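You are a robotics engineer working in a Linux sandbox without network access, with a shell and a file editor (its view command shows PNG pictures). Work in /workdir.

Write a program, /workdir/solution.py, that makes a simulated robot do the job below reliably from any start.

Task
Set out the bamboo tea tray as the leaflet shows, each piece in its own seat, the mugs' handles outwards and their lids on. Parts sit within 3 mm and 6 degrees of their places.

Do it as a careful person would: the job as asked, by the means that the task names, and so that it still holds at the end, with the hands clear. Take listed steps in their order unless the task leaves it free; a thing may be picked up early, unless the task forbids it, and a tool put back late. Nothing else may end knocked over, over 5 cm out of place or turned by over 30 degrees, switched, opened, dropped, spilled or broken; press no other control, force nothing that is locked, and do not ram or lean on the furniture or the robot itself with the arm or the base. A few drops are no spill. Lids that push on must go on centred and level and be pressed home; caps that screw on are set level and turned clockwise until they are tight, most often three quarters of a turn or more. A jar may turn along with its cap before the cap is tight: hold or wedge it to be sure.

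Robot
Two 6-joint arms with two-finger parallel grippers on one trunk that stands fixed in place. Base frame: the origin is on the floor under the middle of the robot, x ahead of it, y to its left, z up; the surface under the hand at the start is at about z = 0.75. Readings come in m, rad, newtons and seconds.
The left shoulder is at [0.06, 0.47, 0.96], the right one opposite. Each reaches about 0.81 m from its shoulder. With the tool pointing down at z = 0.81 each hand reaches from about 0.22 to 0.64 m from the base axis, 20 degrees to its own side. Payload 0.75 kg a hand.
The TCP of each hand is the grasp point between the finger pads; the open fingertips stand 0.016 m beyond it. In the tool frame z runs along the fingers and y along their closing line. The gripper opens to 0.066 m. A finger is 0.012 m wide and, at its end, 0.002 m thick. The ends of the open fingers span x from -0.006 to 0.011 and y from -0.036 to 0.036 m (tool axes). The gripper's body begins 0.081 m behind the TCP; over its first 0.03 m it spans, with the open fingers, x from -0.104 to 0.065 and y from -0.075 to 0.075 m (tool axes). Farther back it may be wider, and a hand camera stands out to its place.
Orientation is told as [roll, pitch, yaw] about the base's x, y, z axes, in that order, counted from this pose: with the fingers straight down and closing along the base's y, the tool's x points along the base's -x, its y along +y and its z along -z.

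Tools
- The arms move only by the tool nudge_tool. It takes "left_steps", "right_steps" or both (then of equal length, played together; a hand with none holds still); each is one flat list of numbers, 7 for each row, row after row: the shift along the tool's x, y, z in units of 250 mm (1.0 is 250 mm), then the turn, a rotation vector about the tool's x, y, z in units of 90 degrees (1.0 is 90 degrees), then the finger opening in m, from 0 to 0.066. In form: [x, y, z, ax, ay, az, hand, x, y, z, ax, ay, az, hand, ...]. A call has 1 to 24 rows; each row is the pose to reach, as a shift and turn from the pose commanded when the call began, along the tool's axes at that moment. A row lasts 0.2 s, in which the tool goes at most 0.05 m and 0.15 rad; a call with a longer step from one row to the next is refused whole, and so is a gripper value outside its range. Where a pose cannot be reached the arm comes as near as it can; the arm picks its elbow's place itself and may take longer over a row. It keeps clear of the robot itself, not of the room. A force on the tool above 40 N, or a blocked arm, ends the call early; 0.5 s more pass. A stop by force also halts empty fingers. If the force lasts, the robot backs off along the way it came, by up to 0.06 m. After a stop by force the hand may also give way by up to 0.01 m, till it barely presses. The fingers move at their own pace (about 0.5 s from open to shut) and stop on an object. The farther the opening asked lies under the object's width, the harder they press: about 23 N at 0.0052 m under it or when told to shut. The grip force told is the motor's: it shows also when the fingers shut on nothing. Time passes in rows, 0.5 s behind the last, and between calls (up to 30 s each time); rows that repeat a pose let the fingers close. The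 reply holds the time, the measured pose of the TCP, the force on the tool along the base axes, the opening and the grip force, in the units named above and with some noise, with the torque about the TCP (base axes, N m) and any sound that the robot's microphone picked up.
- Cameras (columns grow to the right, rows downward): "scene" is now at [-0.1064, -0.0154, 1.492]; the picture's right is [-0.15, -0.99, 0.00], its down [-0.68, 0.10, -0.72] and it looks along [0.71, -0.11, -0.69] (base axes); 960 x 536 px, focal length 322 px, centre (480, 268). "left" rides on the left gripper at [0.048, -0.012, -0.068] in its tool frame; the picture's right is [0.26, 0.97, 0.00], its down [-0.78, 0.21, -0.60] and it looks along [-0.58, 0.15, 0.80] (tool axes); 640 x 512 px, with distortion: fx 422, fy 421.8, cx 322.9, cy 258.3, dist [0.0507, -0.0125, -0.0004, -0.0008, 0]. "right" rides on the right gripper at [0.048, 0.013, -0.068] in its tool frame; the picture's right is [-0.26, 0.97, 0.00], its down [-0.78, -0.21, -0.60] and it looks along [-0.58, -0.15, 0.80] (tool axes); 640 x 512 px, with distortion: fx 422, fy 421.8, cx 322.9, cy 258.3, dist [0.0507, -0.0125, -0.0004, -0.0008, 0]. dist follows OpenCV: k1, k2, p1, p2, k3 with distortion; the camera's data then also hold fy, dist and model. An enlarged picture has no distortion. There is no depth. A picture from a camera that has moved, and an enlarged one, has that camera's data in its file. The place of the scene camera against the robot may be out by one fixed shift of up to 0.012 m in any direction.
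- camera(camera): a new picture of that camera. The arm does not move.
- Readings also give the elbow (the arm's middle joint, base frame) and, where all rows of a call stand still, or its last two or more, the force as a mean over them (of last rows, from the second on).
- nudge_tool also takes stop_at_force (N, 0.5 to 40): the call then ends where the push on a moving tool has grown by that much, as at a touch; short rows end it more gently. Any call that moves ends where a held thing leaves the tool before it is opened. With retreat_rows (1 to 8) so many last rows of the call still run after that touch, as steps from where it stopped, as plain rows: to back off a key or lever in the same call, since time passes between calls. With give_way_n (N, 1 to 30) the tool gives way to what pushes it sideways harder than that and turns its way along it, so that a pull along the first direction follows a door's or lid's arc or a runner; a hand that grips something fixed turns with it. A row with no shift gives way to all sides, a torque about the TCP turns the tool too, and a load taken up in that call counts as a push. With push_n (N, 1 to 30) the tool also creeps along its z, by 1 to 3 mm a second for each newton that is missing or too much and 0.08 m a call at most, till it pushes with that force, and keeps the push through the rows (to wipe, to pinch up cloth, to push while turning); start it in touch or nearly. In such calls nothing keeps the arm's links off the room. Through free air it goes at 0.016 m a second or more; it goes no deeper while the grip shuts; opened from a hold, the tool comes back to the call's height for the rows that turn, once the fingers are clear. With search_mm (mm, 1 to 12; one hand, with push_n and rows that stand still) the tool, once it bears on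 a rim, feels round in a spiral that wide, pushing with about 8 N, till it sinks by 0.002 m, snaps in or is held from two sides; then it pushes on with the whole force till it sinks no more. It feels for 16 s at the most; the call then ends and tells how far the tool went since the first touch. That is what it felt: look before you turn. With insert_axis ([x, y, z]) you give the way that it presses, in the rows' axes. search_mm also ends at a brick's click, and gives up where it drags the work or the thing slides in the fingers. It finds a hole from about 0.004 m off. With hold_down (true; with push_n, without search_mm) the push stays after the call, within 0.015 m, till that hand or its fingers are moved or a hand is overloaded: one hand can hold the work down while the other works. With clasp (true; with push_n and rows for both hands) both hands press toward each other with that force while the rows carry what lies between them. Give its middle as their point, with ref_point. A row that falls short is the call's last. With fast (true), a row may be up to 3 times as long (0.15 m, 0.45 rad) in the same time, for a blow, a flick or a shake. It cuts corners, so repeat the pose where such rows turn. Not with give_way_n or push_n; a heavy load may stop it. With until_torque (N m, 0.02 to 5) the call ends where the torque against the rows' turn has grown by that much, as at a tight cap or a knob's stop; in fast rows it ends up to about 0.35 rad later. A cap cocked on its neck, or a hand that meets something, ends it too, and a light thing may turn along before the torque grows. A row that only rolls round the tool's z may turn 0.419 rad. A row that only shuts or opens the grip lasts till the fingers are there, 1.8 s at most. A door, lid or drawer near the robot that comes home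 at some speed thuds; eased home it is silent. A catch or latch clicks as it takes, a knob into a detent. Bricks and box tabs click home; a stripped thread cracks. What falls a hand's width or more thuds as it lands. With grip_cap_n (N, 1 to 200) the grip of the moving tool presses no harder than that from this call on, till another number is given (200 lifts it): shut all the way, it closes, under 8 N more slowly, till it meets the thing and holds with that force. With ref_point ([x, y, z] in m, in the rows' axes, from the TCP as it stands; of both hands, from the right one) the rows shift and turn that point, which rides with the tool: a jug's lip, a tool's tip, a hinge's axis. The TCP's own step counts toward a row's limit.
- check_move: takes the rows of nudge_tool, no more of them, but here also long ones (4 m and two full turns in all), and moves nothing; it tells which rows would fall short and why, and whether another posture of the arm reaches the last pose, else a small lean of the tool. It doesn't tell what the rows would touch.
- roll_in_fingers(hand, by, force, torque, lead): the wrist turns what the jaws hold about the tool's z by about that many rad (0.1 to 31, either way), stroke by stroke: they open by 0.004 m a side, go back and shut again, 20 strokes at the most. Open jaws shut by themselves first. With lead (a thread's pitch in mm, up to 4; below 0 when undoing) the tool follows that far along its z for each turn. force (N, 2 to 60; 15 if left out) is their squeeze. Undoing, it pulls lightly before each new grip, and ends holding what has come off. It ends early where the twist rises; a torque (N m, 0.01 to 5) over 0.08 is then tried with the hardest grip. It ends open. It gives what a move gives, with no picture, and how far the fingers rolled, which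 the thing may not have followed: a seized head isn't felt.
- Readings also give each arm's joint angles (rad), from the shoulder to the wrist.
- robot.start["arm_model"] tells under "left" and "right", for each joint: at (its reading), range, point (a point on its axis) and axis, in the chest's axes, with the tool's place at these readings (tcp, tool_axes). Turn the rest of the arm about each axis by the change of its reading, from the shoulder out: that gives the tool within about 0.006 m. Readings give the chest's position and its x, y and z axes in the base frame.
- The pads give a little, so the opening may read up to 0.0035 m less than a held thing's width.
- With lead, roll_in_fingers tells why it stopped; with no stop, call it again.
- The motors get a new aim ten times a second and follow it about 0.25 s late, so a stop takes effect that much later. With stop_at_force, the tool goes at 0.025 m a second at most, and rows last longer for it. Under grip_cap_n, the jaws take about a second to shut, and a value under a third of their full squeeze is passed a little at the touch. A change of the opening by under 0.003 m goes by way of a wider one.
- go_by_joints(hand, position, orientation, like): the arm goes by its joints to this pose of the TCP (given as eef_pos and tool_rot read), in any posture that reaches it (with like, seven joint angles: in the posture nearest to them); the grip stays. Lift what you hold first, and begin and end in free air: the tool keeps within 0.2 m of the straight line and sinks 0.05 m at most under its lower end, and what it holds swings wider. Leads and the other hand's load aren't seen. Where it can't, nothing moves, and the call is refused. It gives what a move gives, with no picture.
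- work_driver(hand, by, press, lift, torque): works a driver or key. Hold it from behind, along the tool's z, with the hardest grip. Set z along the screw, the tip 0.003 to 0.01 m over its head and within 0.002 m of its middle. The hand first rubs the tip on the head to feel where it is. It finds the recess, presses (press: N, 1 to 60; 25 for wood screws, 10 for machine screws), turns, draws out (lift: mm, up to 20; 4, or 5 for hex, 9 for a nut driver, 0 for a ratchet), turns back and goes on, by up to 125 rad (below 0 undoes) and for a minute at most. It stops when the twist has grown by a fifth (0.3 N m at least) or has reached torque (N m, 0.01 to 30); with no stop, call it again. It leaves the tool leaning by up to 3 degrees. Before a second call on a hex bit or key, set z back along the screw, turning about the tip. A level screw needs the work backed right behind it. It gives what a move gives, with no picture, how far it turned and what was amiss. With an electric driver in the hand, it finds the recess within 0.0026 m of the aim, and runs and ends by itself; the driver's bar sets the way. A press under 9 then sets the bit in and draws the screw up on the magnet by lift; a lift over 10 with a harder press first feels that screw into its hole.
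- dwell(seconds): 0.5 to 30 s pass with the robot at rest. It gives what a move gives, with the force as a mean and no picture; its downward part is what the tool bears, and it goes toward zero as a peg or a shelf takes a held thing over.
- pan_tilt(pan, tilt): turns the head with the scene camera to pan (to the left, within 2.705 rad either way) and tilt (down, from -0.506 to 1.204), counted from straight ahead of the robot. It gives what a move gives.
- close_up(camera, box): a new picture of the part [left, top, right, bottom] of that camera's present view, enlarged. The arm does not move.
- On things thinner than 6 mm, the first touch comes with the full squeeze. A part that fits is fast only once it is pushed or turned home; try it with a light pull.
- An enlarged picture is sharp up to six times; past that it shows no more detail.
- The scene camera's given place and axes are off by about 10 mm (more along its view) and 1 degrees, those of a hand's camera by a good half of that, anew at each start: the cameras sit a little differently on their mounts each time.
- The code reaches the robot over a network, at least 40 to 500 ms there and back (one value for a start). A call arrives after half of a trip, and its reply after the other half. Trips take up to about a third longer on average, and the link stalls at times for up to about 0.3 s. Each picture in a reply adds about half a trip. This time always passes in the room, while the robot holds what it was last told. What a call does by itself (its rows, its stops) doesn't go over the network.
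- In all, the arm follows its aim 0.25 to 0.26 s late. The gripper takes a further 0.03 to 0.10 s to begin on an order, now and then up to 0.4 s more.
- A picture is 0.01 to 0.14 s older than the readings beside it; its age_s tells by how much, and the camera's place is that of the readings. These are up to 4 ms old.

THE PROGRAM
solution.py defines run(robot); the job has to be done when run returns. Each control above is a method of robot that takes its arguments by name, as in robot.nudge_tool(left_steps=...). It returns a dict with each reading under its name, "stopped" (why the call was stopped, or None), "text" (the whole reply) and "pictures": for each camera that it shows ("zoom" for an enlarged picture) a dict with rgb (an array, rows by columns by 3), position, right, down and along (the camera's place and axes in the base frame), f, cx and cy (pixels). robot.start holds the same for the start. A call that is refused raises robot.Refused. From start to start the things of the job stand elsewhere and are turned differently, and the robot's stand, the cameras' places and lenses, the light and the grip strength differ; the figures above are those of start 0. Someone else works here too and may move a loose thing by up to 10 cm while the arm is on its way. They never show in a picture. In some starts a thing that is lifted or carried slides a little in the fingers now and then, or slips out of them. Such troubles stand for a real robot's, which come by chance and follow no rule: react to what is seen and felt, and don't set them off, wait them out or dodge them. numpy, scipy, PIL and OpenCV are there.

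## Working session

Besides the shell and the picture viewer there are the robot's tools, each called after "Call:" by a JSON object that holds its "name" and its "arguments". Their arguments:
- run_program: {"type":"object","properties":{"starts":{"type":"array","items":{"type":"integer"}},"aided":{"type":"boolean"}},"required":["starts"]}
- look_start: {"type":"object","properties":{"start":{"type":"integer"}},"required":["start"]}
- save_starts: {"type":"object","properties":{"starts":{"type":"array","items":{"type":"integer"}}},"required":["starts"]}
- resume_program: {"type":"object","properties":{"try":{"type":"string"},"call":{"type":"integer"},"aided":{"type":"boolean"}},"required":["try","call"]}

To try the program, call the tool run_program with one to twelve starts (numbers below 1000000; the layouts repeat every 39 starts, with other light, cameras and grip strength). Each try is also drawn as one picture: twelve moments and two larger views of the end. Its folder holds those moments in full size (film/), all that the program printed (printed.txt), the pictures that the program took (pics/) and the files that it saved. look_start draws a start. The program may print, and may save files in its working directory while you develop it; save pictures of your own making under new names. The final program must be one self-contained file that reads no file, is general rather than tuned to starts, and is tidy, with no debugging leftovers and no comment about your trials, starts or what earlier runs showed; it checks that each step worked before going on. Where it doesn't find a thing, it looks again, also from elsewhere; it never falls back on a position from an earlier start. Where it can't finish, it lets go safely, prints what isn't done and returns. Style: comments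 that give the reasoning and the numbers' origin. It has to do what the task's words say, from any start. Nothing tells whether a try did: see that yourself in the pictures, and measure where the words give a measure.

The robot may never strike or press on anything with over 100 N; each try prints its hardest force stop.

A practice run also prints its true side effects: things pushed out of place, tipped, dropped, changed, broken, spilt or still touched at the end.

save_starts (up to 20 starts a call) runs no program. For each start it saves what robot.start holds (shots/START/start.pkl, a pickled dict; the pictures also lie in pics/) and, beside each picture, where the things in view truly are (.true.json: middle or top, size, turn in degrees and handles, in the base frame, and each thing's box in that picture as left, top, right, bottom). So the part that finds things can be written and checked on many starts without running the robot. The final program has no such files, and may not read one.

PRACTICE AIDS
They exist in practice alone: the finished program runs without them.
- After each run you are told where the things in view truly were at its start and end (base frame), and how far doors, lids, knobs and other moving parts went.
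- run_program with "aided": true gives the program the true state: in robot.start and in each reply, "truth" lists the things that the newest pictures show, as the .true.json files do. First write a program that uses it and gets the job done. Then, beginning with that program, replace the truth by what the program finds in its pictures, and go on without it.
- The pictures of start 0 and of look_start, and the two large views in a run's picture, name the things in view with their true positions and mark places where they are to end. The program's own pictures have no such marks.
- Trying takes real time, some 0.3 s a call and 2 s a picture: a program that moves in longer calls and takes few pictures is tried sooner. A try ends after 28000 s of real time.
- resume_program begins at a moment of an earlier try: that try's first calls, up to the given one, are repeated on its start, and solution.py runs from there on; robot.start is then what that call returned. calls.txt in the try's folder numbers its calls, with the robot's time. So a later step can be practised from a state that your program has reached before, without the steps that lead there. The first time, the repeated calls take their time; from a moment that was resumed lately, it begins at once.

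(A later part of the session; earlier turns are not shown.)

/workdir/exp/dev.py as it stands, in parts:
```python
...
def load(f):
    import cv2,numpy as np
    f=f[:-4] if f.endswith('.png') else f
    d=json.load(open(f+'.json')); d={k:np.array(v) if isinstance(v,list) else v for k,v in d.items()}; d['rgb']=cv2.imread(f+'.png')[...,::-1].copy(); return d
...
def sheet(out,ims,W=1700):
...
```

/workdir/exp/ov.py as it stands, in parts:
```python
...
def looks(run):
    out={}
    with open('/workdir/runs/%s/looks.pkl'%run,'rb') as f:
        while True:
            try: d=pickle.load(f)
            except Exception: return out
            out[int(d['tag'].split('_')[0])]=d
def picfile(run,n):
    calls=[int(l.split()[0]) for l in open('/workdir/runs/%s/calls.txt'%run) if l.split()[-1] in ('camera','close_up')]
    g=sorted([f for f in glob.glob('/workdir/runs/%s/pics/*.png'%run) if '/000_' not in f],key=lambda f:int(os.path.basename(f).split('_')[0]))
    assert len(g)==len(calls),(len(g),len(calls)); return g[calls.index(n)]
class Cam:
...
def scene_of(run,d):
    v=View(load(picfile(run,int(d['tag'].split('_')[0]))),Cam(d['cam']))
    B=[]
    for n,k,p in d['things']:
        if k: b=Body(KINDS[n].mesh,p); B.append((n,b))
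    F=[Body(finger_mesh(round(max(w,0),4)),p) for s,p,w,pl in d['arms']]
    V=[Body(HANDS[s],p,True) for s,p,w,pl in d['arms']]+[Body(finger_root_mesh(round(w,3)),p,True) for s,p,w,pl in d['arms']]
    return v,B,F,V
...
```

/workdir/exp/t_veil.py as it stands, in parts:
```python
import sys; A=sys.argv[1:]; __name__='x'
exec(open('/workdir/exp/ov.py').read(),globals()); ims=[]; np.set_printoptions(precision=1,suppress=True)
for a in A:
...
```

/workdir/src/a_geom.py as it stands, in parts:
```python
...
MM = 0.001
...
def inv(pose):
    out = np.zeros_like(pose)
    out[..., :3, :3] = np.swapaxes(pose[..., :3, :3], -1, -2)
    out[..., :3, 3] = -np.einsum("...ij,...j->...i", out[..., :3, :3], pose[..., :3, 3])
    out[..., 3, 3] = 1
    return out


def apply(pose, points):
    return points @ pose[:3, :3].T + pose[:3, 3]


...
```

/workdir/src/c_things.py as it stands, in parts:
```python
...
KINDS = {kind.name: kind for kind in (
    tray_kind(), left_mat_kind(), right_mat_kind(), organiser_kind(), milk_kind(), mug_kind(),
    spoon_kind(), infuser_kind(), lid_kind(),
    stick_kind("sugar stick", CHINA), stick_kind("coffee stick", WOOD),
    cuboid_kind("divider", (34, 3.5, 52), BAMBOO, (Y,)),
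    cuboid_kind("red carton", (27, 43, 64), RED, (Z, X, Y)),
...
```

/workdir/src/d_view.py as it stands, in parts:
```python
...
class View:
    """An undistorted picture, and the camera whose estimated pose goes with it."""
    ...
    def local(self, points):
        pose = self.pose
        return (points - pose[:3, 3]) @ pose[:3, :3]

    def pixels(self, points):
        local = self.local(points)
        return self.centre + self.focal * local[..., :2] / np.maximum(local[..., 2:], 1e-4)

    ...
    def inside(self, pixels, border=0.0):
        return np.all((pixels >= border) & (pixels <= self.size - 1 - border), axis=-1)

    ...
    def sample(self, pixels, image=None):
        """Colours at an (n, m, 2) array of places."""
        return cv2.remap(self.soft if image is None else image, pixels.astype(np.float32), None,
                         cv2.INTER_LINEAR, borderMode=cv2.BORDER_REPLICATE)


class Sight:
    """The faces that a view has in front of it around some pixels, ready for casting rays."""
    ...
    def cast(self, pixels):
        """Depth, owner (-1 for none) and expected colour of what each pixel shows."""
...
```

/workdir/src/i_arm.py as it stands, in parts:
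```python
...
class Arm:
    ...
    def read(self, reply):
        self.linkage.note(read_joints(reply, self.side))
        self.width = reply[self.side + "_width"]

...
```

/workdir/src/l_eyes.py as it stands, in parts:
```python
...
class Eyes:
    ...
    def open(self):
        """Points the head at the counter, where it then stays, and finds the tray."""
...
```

View /workdir/tmp/a.png

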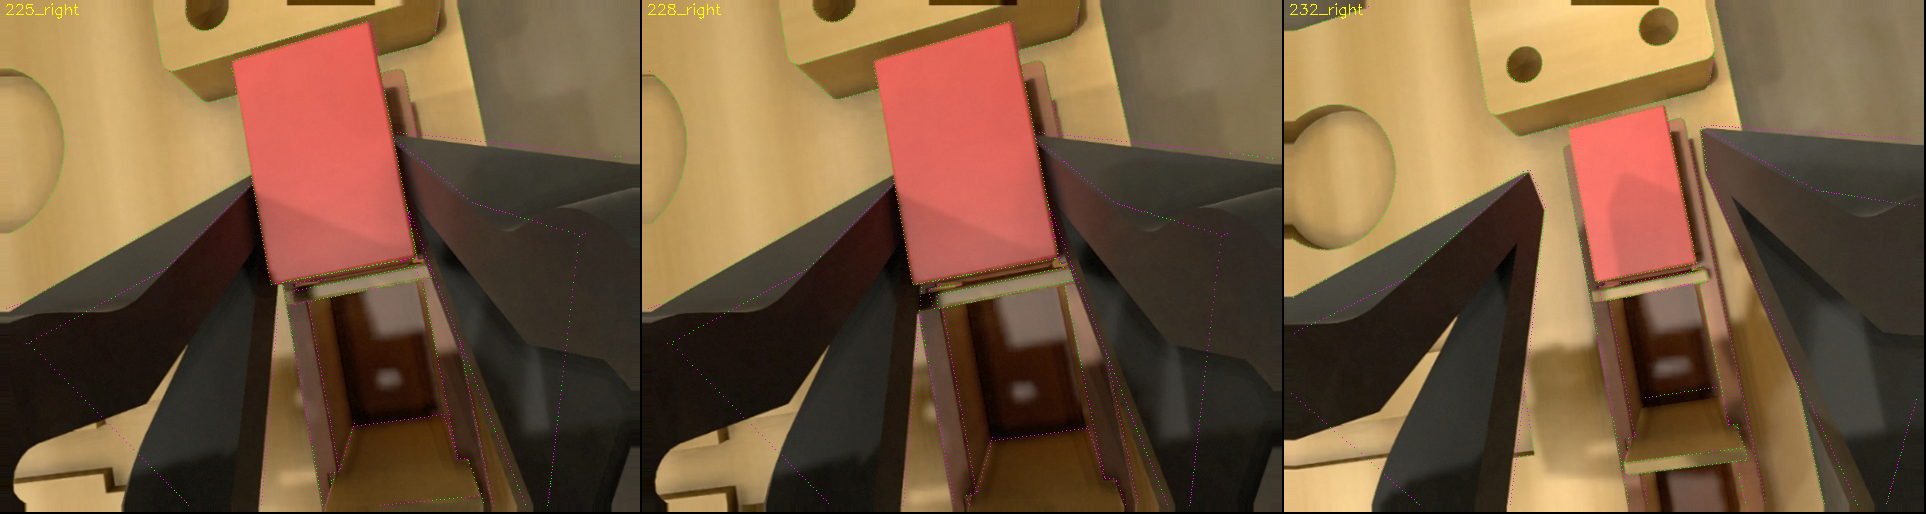

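```bash
cd /workdir && sed -n 60,359p src/d_view.py
```

```text
        middle = np.clip(self.pixels(point) + 0.5, half, self.size - half)
        return [round(float(edge)) for edge in (*middle - half, *middle + half)]

    def sample(self, pixels, image=None):
        """Colours at an (n, m, 2) array of places."""
        return cv2.remap(self.soft if image is None else image, pixels.astype(np.float32), None,
                         cv2.INTER_LINEAR, borderMode=cv2.BORDER_REPLICATE)


class Sight:
    """The faces that a view has in front of it around some pixels, ready for casting rays."""

    def __init__(self, view, bodies, pixels):
        self.view = view
        low, high = pixels.min(axis=0, initial=1e9) - 2, pixels.max(axis=0, initial=-1e9) + 2
        corners, owners, colours = [np.zeros((0, 3, 3))], [np.zeros(0, int)], [np.zeros((0, 3))]
        back = inv(view.pose)
        for index, body in enumerate(bodies):
            mesh, relative = body.mesh, back @ body.pose
            bounds = apply(relative, mesh.bounds)
            if bounds[:, 2].max() < 0:
                continue
            if bounds[:, 2].min() > 0.002:
                flat = view.centre + view.focal * bounds[:, :2] / bounds[:, 2:]
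                if np.any(flat.min(axis=0) > high) or np.any(flat.max(axis=0) < low):
                    continue
            local = apply(relative, mesh.points)[mesh.triangles]
            facing = np.sum(mesh.normals @ relative[:3, :3].T * local[:, 0], axis=1) < 0
            facing &= local[:, :, 2].max(axis=1) > 0.004
            corners.append(local[facing])
            owners.append(np.full(facing.sum(), index))
            # The light comes from above: upright faces show about 0.6 of a level one.
            lit = 0.6 + 0.4 * np.maximum(mesh.normals[facing] @ body.pose[2, :3], -0.3)
            colours.append(mesh.colours[facing] * lit[:, None])
        self.corners, self.owners = np.vstack(corners), np.concatenate(owners)
        self.colours = np.vstack(colours)
        depth = self.corners[:, :, 2:]
        flat = view.centre + view.focal * self.corners[:, :, :2] / np.maximum(depth, 1e-4)
        near = depth.min(axis=1) < 0.002
        self.low = np.where(near, -1e9, flat.min(axis=1)).astype(np.float32)
        self.high = np.where(near, 1e9, flat.max(axis=1)).astype(np.float32)

    def cast(self, pixels):
        """Depth, owner (-1 for none) and expected colour of what each pixel shows."""
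        depth = np.full(len(pixels), np.inf)
        owner = np.full(len(pixels), -1)
        colour = np.tile(np.array(COUNTER, float), (len(pixels), 1))
        flat = pixels.astype(np.float32)
        pairs = [np.zeros((2, 0), int)]
        for part in np.array_split(np.argsort(flat[:, 0]), len(flat) // 150 + 1):
            if not len(part):
                continue
            faces = np.flatnonzero(np.all((self.low <= flat[part].max(axis=0))
                                          & (self.high >= flat[part].min(axis=0)), axis=1))
            u, v = flat[part, :1], flat[part, 1:]
            low, high = self.low[faces], self.high[faces]
            i, j = np.nonzero((u >= low[:, 0]) & (u <= high[:, 0])
                              & (v >= low[:, 1]) & (v <= high[:, 1]))
            pairs.append(np.array([part[i], faces[j]]))
        ray, face = np.hstack(pairs)
        way = self.view.rays(pixels)[ray]
        a, b, c = np.moveaxis(self.corners[face], 1, 0)
        bc = np.cross(b, c)
        parts = [np.einsum("ij,ij->i", way, side) for side in (bc, np.cross(c, a), np.cross(a, b))]
        hit = (parts[0] <= 0) & (parts[1] <= 0) & (parts[2] <= 0) & (sum(parts) < 0)
        far = np.einsum("ij,ij->i", a, bc)[hit] / sum(parts)[hit]
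        order = np.argsort(-far)
        order = order[far[order] > 0.004]
        ray, face = ray[hit][order], face[hit][order]
        depth[ray], owner[ray], colour[ray] = far[order], self.owners[face], self.colours[face]
        return depth, owner, colour


def outline_points(view, body, spacing, most):
    """Points along a body's creases and outlines, with their normals in the picture."""
    mesh = body.mesh
    eye = apply(inv(body.pose), view.pose[:3, 3])
    facing = np.sum(mesh.normals * (eye - mesh.points[mesh.triangles[:, 0]]), axis=1) > 0
    first, second = facing[mesh.edge_faces].T
    ends = apply(body.pose, mesh.points[mesh.edges[(first != second) | (mesh.creased & first)]])
    ends = ends[view.local(ends)[:, :, 2].min(axis=1) > 0.012]
    flat = view.pixels(ends)
    near = np.all((flat.max(axis=1) > -150) & (flat.min(axis=1) < view.size + 150), axis=1)
    ends, flat = ends[near], flat[near]
    way = flat[:, 1] - flat[:, 0]
    length = np.minimum(np.linalg.norm(way, axis=1), view.size[0])
    total = np.cumsum(length)
    if not len(total):
        return np.zeros((0, 3)), np.zeros((0, 2))
    step = max(spacing, total[-1] / most)
    marks = np.arange(step / 2, total[-1], step)
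    edge = np.searchsorted(total, marks)
    part = 1 - (total[edge] - marks) / length[edge]
    points = ends[edge, 0] + part[:, None] * (ends[edge, 1] - ends[edge, 0])
    return points, unit(way[edge][:, ::-1] * [1, -1])


def brightness_and_hue(logs):
    """Splits log colours into brightness and two numbers that shade leaves alone."""
    return logs.mean(axis=-1), np.stack([(logs[..., 0] - logs[..., 2]) / 2 ** 0.5,
                                         (2 * logs[..., 1] - logs[..., 0] - logs[..., 2]) / 6 ** 0.5],
                                        axis=-1)


def log_colour(rgb):
    return np.log(np.maximum(rgb, 0) + 8.0)  # the offset calms the grain in dark places


class Edges:
    """The edge points of a body that a view should show, with the step in colour at each."""

    def __init__(self, view, body, others, spacing=4.0, most=500):
        self.view = view
        bodies = [body] + others
        for density in (1, 4):  # of a large body that is mostly hidden, more points are tried
            points, normals = outline_points(view, body, spacing, most * density)
            pixels = view.pixels(points)
            keep = np.flatnonzero(view.inside(pixels, 6))
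            sight = Sight(view, bodies, pixels[keep])
            keep = keep[sight.cast(pixels[keep])[0] > view.local(points[keep])[:, 2] - 0.7 * MM]
            if len(keep) > most / 4 or len(points) < 0.99 * most:
                break
        self.total = len(points)
        offsets = 1.3 * normals[keep]
        depth, owner, colour = sight.cast(np.vstack([pixels[keep] - offsets, pixels[keep] + offsets]))
        veiled = np.array([each.veil for each in bodies] + [False])[owner].reshape(2, -1).any(axis=0)
        before, after = log_colour(colour).reshape(2, -1, 3)
        shown = ~veiled & (np.abs(after - before).max(axis=1) > 0.02)
        # Two like faces, one behind the other, still part at an outline.
        shown |= ~veiled & (np.ptp(np.minimum(depth, 9).reshape(2, -1), axis=0) > 5 * MM)
        keep = keep[shown]
        self.points, self.normals, self.pixels = points[keep], normals[keep], pixels[keep]
        self.step_light = (after - before)[shown].mean(axis=1)
        # In pixels: the blur, or from close by the models' error of about 0.3 mm.
        self.tolerance = np.maximum(0.3 * MM * view.focal / view.local(self.points)[:, 2], 1.0)
        paints = colour.reshape(2, -1, 3)[:, shown]
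        hued = (paints.max(axis=2) > BLACK[0] + 0.1).all(axis=0)  # black takes on any hue around it
        self.step_hue = 0.8 * brightness_and_hue(np.log(paints[1] / paints[0]))[1] * hued[:, None]

    def __len__(self):
        return len(self.points)

    def likeness(self, before, after, rows=slice(None)):
        """How well the step between two colours suits each edge's expected one (0 to 1)."""
        light, hue = brightness_and_hue(log_colour(after) - log_colour(before))
        want_light, want_hue = self.step_light[rows, None], self.step_hue[rows, None]
        wanted = np.linalg.norm(want_hue, axis=-1)
        strength = np.sqrt(light ** 2 + 2.5 * np.sum(hue ** 2, axis=-1))
        # Blur and colour cast scale a change of hue, so its direction counts, not its size.
        along = np.sum(hue * unit(want_hue), axis=-1)
        stray = np.linalg.norm(hue - np.clip(along, 0.25 * wanted, 1.3 * wanted)[..., None]
                               * unit(want_hue), axis=-1)
        # A sheen pales the brighter face, so a foreseen step in brightness excuses some hue.
        foreseen = np.sqrt(np.maximum(light * want_light, 0))
        fit = 1 / (1 + (stray / (0.05 + 0.1 * wanted + 0.1 * np.abs(light) + 0.2 * foreseen)) ** 2)
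        # Where the hue must change, that tells an edge from a shadow's.  Elsewhere the
        # brightness has to do: shade can reverse its step, but seldom a large one.
        by_hue = np.clip(wanted / 0.1 - 0.8, 0, 1)
        sign = np.where(light * want_light < 0, 0.15 + 0.7 * np.exp(-np.abs(want_light) / 0.2), 1.0)
        fit *= (by_hue * np.clip(along / (0.3 * wanted + 1e-6), 0.1, 1) * (0.7 + 0.3 * sign)
                + (1 - by_hue) * sign)
        return fit * strength ** 2 / (strength ** 2 + 0.07 ** 2)

    def best_shift(self, covariance):
        """The shift of all points in the picture that suits it best, and the search's pitch."""
        rows = np.linspace(0, len(self) - 1, min(len(self), 110)).astype(int)
        spread = np.sqrt(np.diag(covariance))
        reach = np.minimum(3 * spread + 2, 90)
        pitch = max(1.5, np.sqrt(reach.prod()) / 13)
        image = cv2.GaussianBlur(self.view.soft, (0, 0), 0.45 * pitch)
        axes = [np.arange(-(r // pitch), r // pitch + 1) * pitch for r in reach]
        shifts = np.stack(np.meshgrid(*axes), axis=-1).reshape(-1, 2)
        places = self.pixels[rows, None] + shifts
        across = (0.8 + 0.7 * pitch) * self.normals[rows, None]
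        score = self.likeness(self.view.sample(places - across, image),
                              self.view.sample(places + across, image), rows)
        score = np.where(self.view.inside(places), score, score.mean()).mean(axis=0)
        unlikely = np.sum(shifts @ np.linalg.inv(covariance + np.eye(2)) * shifts, axis=1)
        return shifts[np.argmax(score - 0.004 * unlikely)], pitch

    def search(self, shifts, reach):
        """Steps in colour along each normal: their offsets and their likeness, best first."""
        marks = np.arange(-reach - 3, reach + 3.1, 0.5)
        middle = self.pixels + shifts
        tangents = self.normals[:, ::-1] * [1, -1]
        line = middle[:, None] + marks[None, :, None] * self.normals[:, None]
        profile = sum(self.view.sample(line + k * tangents[:, None]) for k in (-1.5, 0, 1.5)) / 3
        slope = np.linalg.norm(profile[:, 2:] - profile[:, :-2], axis=-1)[:, 3:-3]
        like = self.likeness(profile[:, :-8], profile[:, 8:])[:, 1:-1]
        left, mid, right = slope[:, :-2], slope[:, 1:-1], slope[:, 2:]
        like *= (mid > left) & (mid >= right) & self.view.inside(line[:, 5:-5], 2)
        # Sharpening draws a faint false step on both sides of each strong one.
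        like *= np.minimum(1.6 * mid / (cv2.dilate(mid, np.ones((1, 15))) + 1e-6), 1) ** 3
        offsets = marks[5:-5] + 0.25 * (left - right) / np.minimum(left - 2 * mid + right, -1e-6)
        offsets += np.sum(shifts * self.normals, axis=1)[:, None]
        best = np.argsort(-like, axis=1)[:, :5]
        self.offsets = np.take_along_axis(offsets, best, axis=1)
        self.likes = np.take_along_axis(like, best, axis=1)

    def gradients(self, directions):
        """How far each point moves along a direction of the picture, per twist of its body."""
        local = self.view.local(self.points)
        flat = local[:, :2] / local[:, 2:]
        way = np.column_stack([directions, -np.sum(directions * flat, axis=1)])
        way = (way * self.view.focal / local[:, 2:]) @ self.view.pose[:3, :3].T
        return np.hstack([np.cross(self.points, way), way])

    def matches(self, expected, spread):
        """Each point's offset to its likeliest step, and the trust in it (0 to 1)."""
        weights = self.likes * np.exp(-0.5 * ((self.offsets - expected[:, None])
                                              / np.reshape(spread, (-1, 1))) ** 2)
        best = np.argmax(weights, axis=1)
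        rows = np.arange(len(best))
        top = weights[rows, best]
        return self.offsets[rows, best], top / (weights.sum(axis=1) + 0.25)

    def confirmed(self, expected):
        """How well each point has a step at the expected offset that runs along its edge."""
        likes = self.likes * np.exp(-0.5 * ((self.offsets - expected[:, None])
                                            / self.tolerance[:, None]) ** 2)
        middle = self.pixels + expected[:, None] * self.normals
        ways = np.stack([self.normals, self.normals[:, ::-1] * [1, -1]], axis=1)
        across, along = np.sum((self.view.sample(middle[:, None] + 1.2 * ways)
                                - self.view.sample(middle[:, None] - 1.2 * ways)) ** 2, axis=-1).T
        straight = np.clip((across / (across + along + 1e-6) - 0.55) / 0.3, 0, 1)
        return np.minimum(likes.max(axis=1) / 0.45, 1) * straight


class Fit:
    """A body's pose fitted to one view, starting from a guess with a covariance in its own axes.

    support: the share of its visible edges that the picture confirms.
    info, pull: curvature and slope of the picture's likelihood at the fitted pose.
    """

    FEWEST = 14  # edge points; fewer say nothing about a body

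    def __init__(self, view, mesh, pose, prior, others):
        self.pose, self.support = pose, 0.0
        self.offset, self.info = np.zeros(6), np.zeros((6, 6))
        stiffness = np.linalg.inv(prior)
        doubt = prior
        for attempt in range(5):
            edges = Edges(view, Body(mesh, self.pose), others)
            self.count, self.total = len(edges), edges.total
            if self.count < self.FEWEST:
                self.support = 0.0
                return
            own = twist_map(self.pose)
            slopes = edges.gradients(edges.normals) @ own
            step = np.zeros(6)
            if attempt == 0:
                step, doubt = self.slide(edges, own, prior)
            step = self.settle(edges, slopes, step, doubt, stiffness)
            self.offset += step
            self.pose = self.pose @ small_pose(step)
            moved = np.abs(slopes @ step).max()
            if moved < 1.5:
                break
            doubt = prior * min(1.0, (0.3 * moved) ** 2 / np.sum(slopes @ prior * slopes, axis=1).mean())
        self.pull = stiffness @ self.offset

    def score(self):
        """Confirmed edge points less a charge for all, so that hiding some gains nothing."""
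        return (self.support - 0.3) * self.count / max(self.total, 1)

    def evidence(self):
        """How much of the picture a found thing explains; most things stand upright."""
        return (self.merit - 0.35) * self.count / max(self.total / 500, 1) * (1.3 if self.pose[2, 2] > 0.85 else 1.0)

    @staticmethod
    def slide(edges, own, prior):
        """Where the guess is vague, first finds the shift of the whole outline."""
        across = np.array([edges.gradients(np.tile(way, (len(edges), 1))).mean(axis=0)
                           for way in np.eye(2)]) @ own
        spread = across @ prior @ across.T
        if np.diag(spread).max() < 2.5 ** 2:
            return np.zeros(6), prior
        shift, pitch = edges.best_shift(spread)
        gain = prior @ across.T @ np.linalg.inv(spread + pitch ** 2 * np.eye(2))
        return gain @ shift, prior - gain @ across @ prior

    def settle(self, edges, slopes, step, doubt, stiffness):
        """Pairs points with steps in colour, ever more narrowly, and solves for the pose."""
        own = twist_map(self.pose)
        shifts = np.column_stack([edges.gradients(np.tile(way, (len(edges), 1))) @ own @ step
                                  for way in np.eye(2)])
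        spread = np.sqrt(np.sum(slopes @ doubt * slopes, axis=1))
        edges.search(shifts, int(min(2.5 * np.percentile(spread + 0.8 * edges.tolerance, 85), 24)))
        # Errors of model and blur run alike along an edge: some 60 points count, to half a pixel.
        worth = min(1.0, 60 / len(edges)) / (0.5 * edges.tolerance) ** 2
        for narrowing in 0.65 ** np.arange(8):
            width = np.hypot(narrowing * spread, 0.7 * edges.tolerance)
            offsets, trust = edges.matches(slopes @ step, width)
            weighted = slopes.T * trust * worth * (0.7 * edges.tolerance / width)
            self.info = weighted @ slopes
            step = np.linalg.solve(self.info + stiffness, weighted @ offsets - stiffness @ self.offset)
        self.confirmed, self.pixels = edges.confirmed(slopes @ step), edges.pixels + shifts
        self.support = self.confirmed.mean()
        return step
```

```bash
cd /workdir && cat exp/edit.py exp/dev.py | head -70; sed -n 1,60p src/d_view.py; cat exp/t_plan.py; python3 - <<'E'
import json,glob
for s in range(20):
    T=json.load(open(glob.glob('/workdir/shots/%d/pics/*scene.true.json'%s)[0]))
    T=T if isinstance(T,list) else T.get('things',T)
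    print(s,[(t['name'].split()[-1 if 'carton' not in t['name'] else 0],round(t['tilt'])) for t in T if t.get('tilt',0)>5])
E
```

```text
def sub(path, old, new, count=1):
    path = path if path.startswith('/') else '/workdir/' + (path if '/' in path else 'src/' + path)
    s = open(path).read()
    assert old in s, (path, old[:70])
    open(path, 'w').write(s.replace(old, new, count))
def span(path, first, last, new):
    """replaces from the start of `first` up to (not including) `last`"""
    path = path if path.startswith('/') else '/workdir/' + (path if '/' in path else 'src/' + path)
    s = open(path).read()
    a = s.index(first); b = s.index(last, a + 1) if last else len(s)
    open(path, 'w').write(s[:a] + new + s[b:])
import json,pickle,glob,os,sys,time
def src(*names):
    for n in names: exec(compile(open('/workdir/src/'+n+'.py').read(),n,'exec'),globals())
def load(f):
    import cv2,numpy as np
    f=f[:-4] if f.endswith('.png') else f
    d=json.load(open(f+'.json')); d={k:np.array(v) if isinstance(v,list) else v for k,v in d.items()}; d['rgb']=cv2.imread(f+'.png')[...,::-1].copy(); return d
def draw(view,targets,bodies,k=1,gain=1.6,crop=None,spacing=3):
    im=(255*np.clip(view.rgb/255*gain,0,1)**0.8).astype(np.uint8)[...,::-1].copy()
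    im=cv2.resize(im,None,fx=k,fy=k,interpolation=cv2.INTER_CUBIC if k>1 else cv2.INTER_AREA); P=[]
    for t in targets:
        e=Edges(view,t,[b for b in bodies if b is not t],spacing,1500)
        if len(e):
            e.search(np.zeros((len(e),2)),3); off,w=e.matches(np.zeros(len(e)),1.0); P.append(e.pixels)
            for p,ww in zip((e.pixels+0.5)*k-0.5,w): cv2.circle(im,(int(round(p[0])),int(round(p[1]))),0 if k<2 else 1,(0,255,0) if ww>0.35 else (255,0,255),-1)
    if crop and P:
        P=np.vstack(P); a=np.maximum((P.min(0)-crop)*k,0).astype(int); b=((P.max(0)+crop)*k).astype(int); im=im[a[1]:b[1],a[0]:b[0]]
    return im
TRUE_NAME={'bamboo':'tray','infuser mug':'mug','tea infuser':'infuser','lid':'lid','spoon':'spoon','organiser':'organiser','divider':'divider','milk':'milk','breakfast':'red carton','masala':'yellow carton','mint':'green carton','sugar':'sugar stick','coffee':'coffee stick'}
def true_name(n):
    for k,v in TRUE_NAME.items():
        if k in n: return v
def compare(thing,truth):
    c=[t for t in truth if true_name(t['name'])==thing.name]
    if not c: return None
    t=min(c,key=lambda t:np.linalg.norm(np.array(t['centre'])-thing.middle)); return (thing.middle-t['centre'])*1e3,t
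def sheet(out,ims,W=1700):
    rows=[[]]
    for i in ims:
        if sum(j.shape[1] for j in rows[-1])+i.shape[1]>W and rows[-1]: rows.append([])
        rows[-1].append(i)
    R=[]
    for r in rows:
        h=max(i.shape[0] for i in r); R.append(np.hstack([np.pad(i,((0,h-i.shape[0]),(0,2),(0,0))) for i in r]))
    w=max(r.shape[1] for r in R)
    cv2.imwrite(out,np.vstack([np.pad(r,((0,2),(0,w-r.shape[1]),(0,0))) for r in R]))
# --------------------------------------------------------------------------
# Pictures: what the models should look like, and where their edges really are.
# --------------------------------------------------------------------------

def told_pose(picture):
    """A camera's pose as told; the columns are the picture's right, down and along."""
    axes = np.column_stack([picture["right"], picture["down"], picture["along"]])
    return pose_of(Rotation.from_matrix(axes).as_matrix(), picture["position"])


class View:
    """An undistorted picture, and the camera whose estimated pose goes with it."""

    def __init__(self, picture, camera):
        self.camera = camera
        self.focal = float(picture["f"])
        self.centre = np.array([picture["cx"], picture["cy"]], float)
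        rgb = np.ascontiguousarray(picture["rgb"])
        self.size = np.array(rgb.shape[1::-1])
        if picture.get("dist") is not None:
            lens = np.array([[self.focal, 0, self.centre[0]],
                             [0, picture.get("fy", self.focal), self.centre[1]], [0, 0, 1]])
            ideal = lens.copy()
            ideal[1, 1] = self.focal
            maps = cv2.initUndistortRectifyMap(lens, np.array(picture["dist"], float), None, ideal,
                                               rgb.shape[1::-1], cv2.CV_32FC2)
            rgb = cv2.remap(rgb, *maps, cv2.INTER_LINEAR, borderMode=cv2.BORDER_REPLICATE)
        else:
            self.centre -= 0.5  # told from the picture's corner; used from the first pixel's middle
        self.rgb = rgb
        self.soft = cv2.GaussianBlur(rgb.astype(np.float32), (0, 0), 0.7)

    @property
    def pose(self):
        return self.camera.pose

    def local(self, points):
        pose = self.pose
        return (points - pose[:3, 3]) @ pose[:3, :3]

    def pixels(self, points):
        local = self.local(points)
        return self.centre + self.focal * local[..., :2] / np.maximum(local[..., 2:], 1e-4)

    def rays(self, pixels):
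        """The directions through pixels in the camera's axes, of depth one."""
        flat = (pixels - self.centre) / self.focal
        return np.concatenate([flat, np.ones(flat.shape[:-1] + (1,))], axis=-1)

    def on_level(self, pixels, z):
        rays = self.rays(np.asarray(pixels, float)) @ self.pose[:3, :3].T
        return self.pose[:3, 3] + rays * (z - self.pose[2, 3]) / rays[..., 2:]

    def inside(self, pixels, border=0.0):
        return np.all((pixels >= border) & (pixels <= self.size - 1 - border), axis=-1)

    def box_about(self, point, focal):
        """The part of the picture about a point that, enlarged, has that focal length."""
        half = self.size / 2 * self.focal / focal
        middle = np.clip(self.pixels(point) + 0.5, half, self.size - half)
# t_plan.py run... : plays the whole job on the surveyed scene, by teleporting, and prints the routes
exec(open('/workdir/exp/dev.py').read(),globals()); src(*sorted(f[:-3] for f in os.listdir('/workdir/src') if f.endswith('.py')))
cv2.setNumThreads(1); np.set_printoptions(precision=0,suppress=True,linewidth=200)
def tilt(T): return np.degrees(np.arccos(np.clip(-T[2,2],-1,1)))
def legtext(l): return '%s%.1f w%.0f %.0f>%.0f%s'%(l.side[0].upper(),l.cost,l.width*1e3,tilt(l.gripped@l.grip),tilt(l.target@l.grip),(' H '+legtext(l.taker)) if l.taker else (' d%.0f'%(l.drop*1e3) if l.drop else '') if l.seated else ' relay')
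def scene_from(run):
    d=pickle.load(open('/workdir/runs/%s/survey.pkl'%run,'rb'))
    f='/workdir/runs/%s/calibrated.pkl'%run
    c=pickle.load(open(f,'rb')) if os.path.exists(f) else d
    sc=Scene(); sc.home=d['home']; sc.clutter,sc.suspected,sc.open_ground=(np.kron(x,np.ones((3,3),x.dtype)) for x in (d['clutter'],d.get('suspected',d['clutter']),d['ground']))
    for t,(n,k,p) in zip(sc.boards+sc.pieces,d['things']):
        if k: t.put(p,np.eye(6)*1e-8)
    return sc
def job_from(run):
    job=Job.__new__(Job); job.scene=sc=scene_from(run); job.steps=leaflet(sc.tray); job.seats=[s for st in job.steps for s in st]; job.rng=np.random.default_rng(0); return job
if __name__=='__main__':
  ims=[]
  for run in sys.argv[1:]:
    job=job_from(run); sc=job.scene; out=[]; t0=time.time(); dead=set(); print('==',run,sc.home[:2]*1e3)
    for k in range(60):
        job.review()
        seats=next(filter(None,[[s for s in st if not s.piece and s.carrier() and s not in dead] for st in job.steps]),None)
        if not seats: break
        f=job.next_route(seats)
        if not f:
            out.append('NONE '+str([s.kind.name for s in seats])); dead|=set(seats)
            for s in seats:
                for p in sc.pieces:
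                    if p.kind is s.kind and p not in [x.piece for x in job.seats]:
                        if not p.known: print('  unknown',p.name); continue
                        r=Route(sc,p,s,job.rng); g=r.grips; st=r.starts(1)[0]
                        print('  ',p.name,p.middle*1e3,'tilt %.0f'%np.degrees(np.arccos(p.pose[2,2])),'seat',s.pose()[:3,3]*1e3,*['%s pick %d/%d seat %d/%d'%(side[0],np.isfinite(r.rate(side,g,st,0.04)).sum(),np.isfinite(effort(side,st[:,None]@g.poses,0.04)).sum(),np.isfinite(r.to_seat(side,g)).sum(),np.isfinite(effort(side,r.goals[:,None]@g.poses,s.depth+0.015)).sum()) for side in SIDES])
            h=Terrain(sc).levels[:,0].reshape(Terrain.SHAPE)[125:475,100:800][::-1,::-1]; im=cv2.applyColorMap(np.uint8(np.clip((h-0.75)*1700,0,255)),cv2.COLORMAP_TURBO); cv2.putText(im,run,(3,14),0,0.5,(255,255,255))
            if len(dead)==len(seats): ims.append(im)
            continue
        r,l=f; out.append(r.piece.name[:3]+':'+legtext(l)); l=l.taker or l
        r.piece.put(l.target,np.eye(6)*1e-8,r.seat.carrier() if l.seated else None)
    if os.environ.get('V'): print(' | '.join(out),'%.0fs'%(time.time()-t0))
  if ims: sheet('/workdir/tmp/a.png',ims,1500)
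0 [('mug', 10), ('lid', 20), ('infuser', 19), ('masala', 90)]
1 [('mug', 10), ('lid', 14)]
2 []
3 [('lid', 14)]
4 [('mug', 9), ('infuser', 13), ('lid', 20), ('lid', 18)]
5 [('lid', 17), ('spoon', 33), ('portion', 24)]
6 []
7 [('spoon', 8)]
8 []
9 [('mug', 10), ('portion', 79)]
10 [('mug', 9)]
11 [('mug', 13), ('mug', 10)]
12 []
13 [('lid', 14)]
14 [('spoon', 8), ('mug', 48)]
15 [('lid', 21), ('portion', 21)]
16 [('mug', 10), ('portion', 23)]
17 []
18 []
19 [('mug', 13), ('lid', 12)]
```

```bash
cd /workdir && ls runs | grep start0; cat > exp/crop.py <<'E'
# crop.py : enlarged crops about given things in a run's looks
exec(open('/workdir/exp/ov.py').read().split("if __name__")[0],globals())
def crops(run,name,n=6,size=0.11,px=300,want=lambda d:True):
    out=[]
    for k,d in looks(run).items():
        if not want(d): continue
        cam=d['cam']
        for nm,kn,p in d['things']:
            if nm==name and kn:
                m=apply(p,KINDS[nm].mesh.middle); loc=apply(inv(cam),m)
                if loc[2]>0.05: out.append((k,d,m,loc))
    res=[]
    for k,d,m,loc in out[::max(len(out)//40,1)]:
        v=View(load(picfile(run,k)),Cam(d['cam'])); c=v.pixels(m); r=size/2*v.focal/loc[2]
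        if v.inside(c,0.6*r):
            A=np.array([[px/2/r,0,px/2-c[0]*px/2/r],[0,px/2/r,px/2-c[1]*px/2/r]])
            im=cv2.warpAffine((255*np.clip(v.rgb/255*1.4,0,1)**0.8).astype(np.uint8)[...,::-1].copy(),A,(px,px),flags=cv2.INTER_CUBIC)
            cv2.putText(im,d['tag'],(4,14),0,0.5,(0,255,255)); res.append((r,im))
    res.sort(key=lambda x:-x[0]); return [im for r,im in res[:n]]
E
python3 - <<'E'
exec(open('/workdir/exp/crop.py').read(),globals())
ims=crops('012_start0','yellow carton',6)+crops('014_start2','red carton',3)+crops('014_start8','green carton',3)+crops('014_start6','coffee stick',3)+crops('014_start6','sugar stick',3)
sheet('/workdir/tmp/a.png',ims,1830)
E
```

```text
002_start0
007_start0
008_start0
010_start0
011_start0
012_start0Traceback (most recent call last):
  File "<stdin>", line 2, in <module>
  File "<string>", line 5, in crops
  File "<string>", line 5, in looks
FileNotFoundError: [Errno 2] No such file or directory: '/workdir/runs/012_start0/looks.pkl'
```

View /workdir/tmp/a.png

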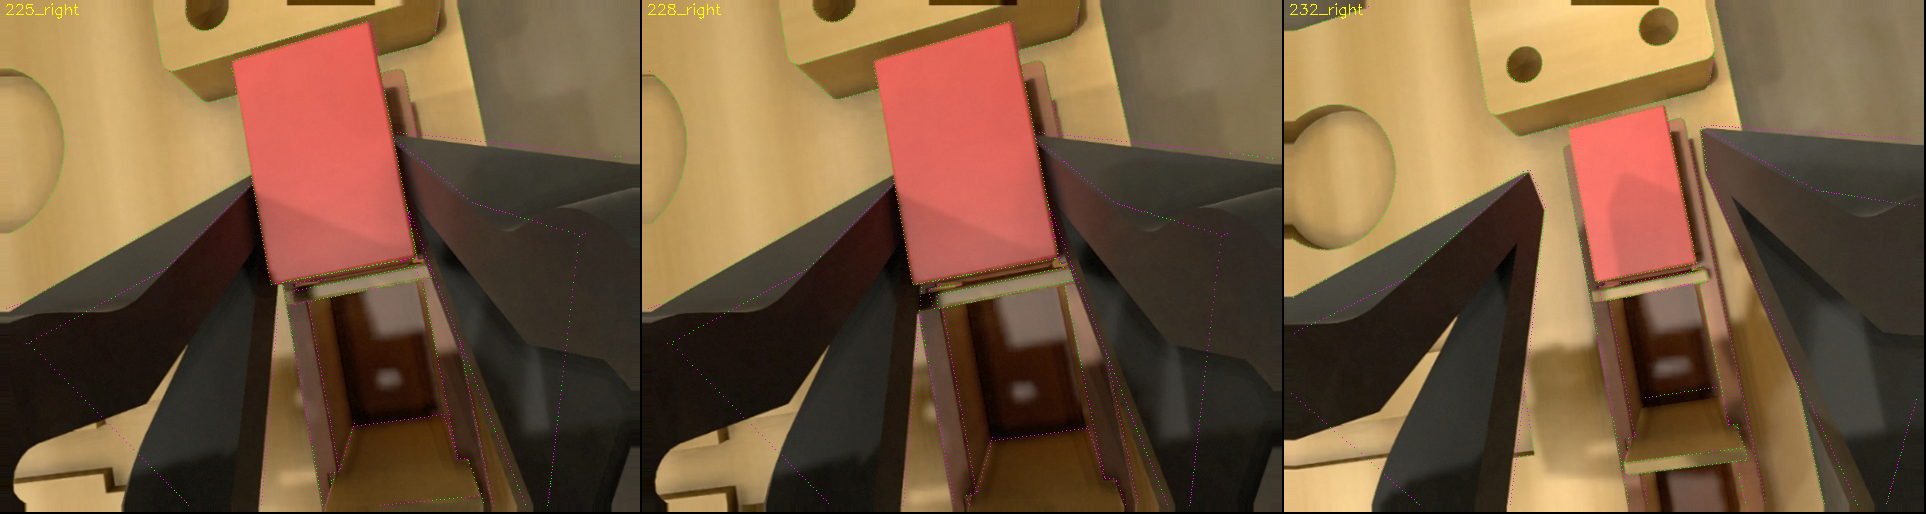

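```bash
cd /workdir && cat > exp/faces.py <<'E'
exec(open('/workdir/exp/crop.py').read(),globals())
def faces(run,name,axis,n=3,k=4):
    res=[]
    for c,d in looks(run).items():
        for nm,kn,p in d['things']:
            if nm==name and kn:
                eye=apply(inv(p),d['cam'][:3,3])
                for sg in (1,-1):
                    half=np.array([13.5,21.5]); w=half[1-axis]
                    cen=np.array([0,0,32.]); cen[axis]=sg*half[axis]; e=eye-cen*MM; dist=np.linalg.norm(e); cos=sg*e[axis]/dist
                    if cos>0.35: res.append((cos/dist*(3 if 'zoom' in d['tag'] else 1),c,d,p,sg))
    res.sort(key=lambda r:-r[0]); out=[]; seen=set()
    for q,c,d,p,sg in res[:60]:
        key=(sg,d['tag'].split('_')[1])
        if key in seen: continue
        v,B,F,V=scene_of(run,d)
        u,z=np.meshgrid(np.arange(-w,w,1/k),np.arange(64,0,-1/k)); P=np.zeros(u.shape+(3,)); P[...,axis]=sg*half[axis]; P[...,1-axis]=u*sg*(1 if axis==0 else -1); P[...,2]=z
        W=apply(p,P*MM); px=v.pixels(W); s=px[::16,::16].reshape(-1,2)
        if not v.inside(s).all(): continue
        dep=Sight(v,[b for _,b in B]+F+V,s).cast(s)[0]
        if np.mean(dep<v.local(W[::16,::16].reshape(-1,3))[:,2]-2*MM)>0.15: continue
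        seen.add(key)
        im=(255*np.clip(v.sample(px,v.rgb)/255*1.5,0,1)**0.8).astype(np.uint8)[...,::-1].copy(); cv2.putText(im,d['tag']+' %+d'%sg,(2,12),0,0.4,(0,255,255)); out.append(im)
        if len(out)>=n: break
    return out
E
python3 - <<'E'
exec(open('/workdir/exp/faces.py').read(),globals())
ims=[]
for name in ('red carton','yellow carton','green carton'):
    for run in ('014_start2','014_start8'): ims+=faces(run,name,0,2)+faces(run,name,1,1)
ims+=crops('014_start6','coffee stick',2,0.1,256,lambda d:'zoom' in d['tag'])+crops('014_start6','sugar stick',2,0.1,256,lambda d:'zoom' in d['tag'])
sheet('/workdir/tmp/a.png',ims,1830)
E
```

```text
(no output)
```

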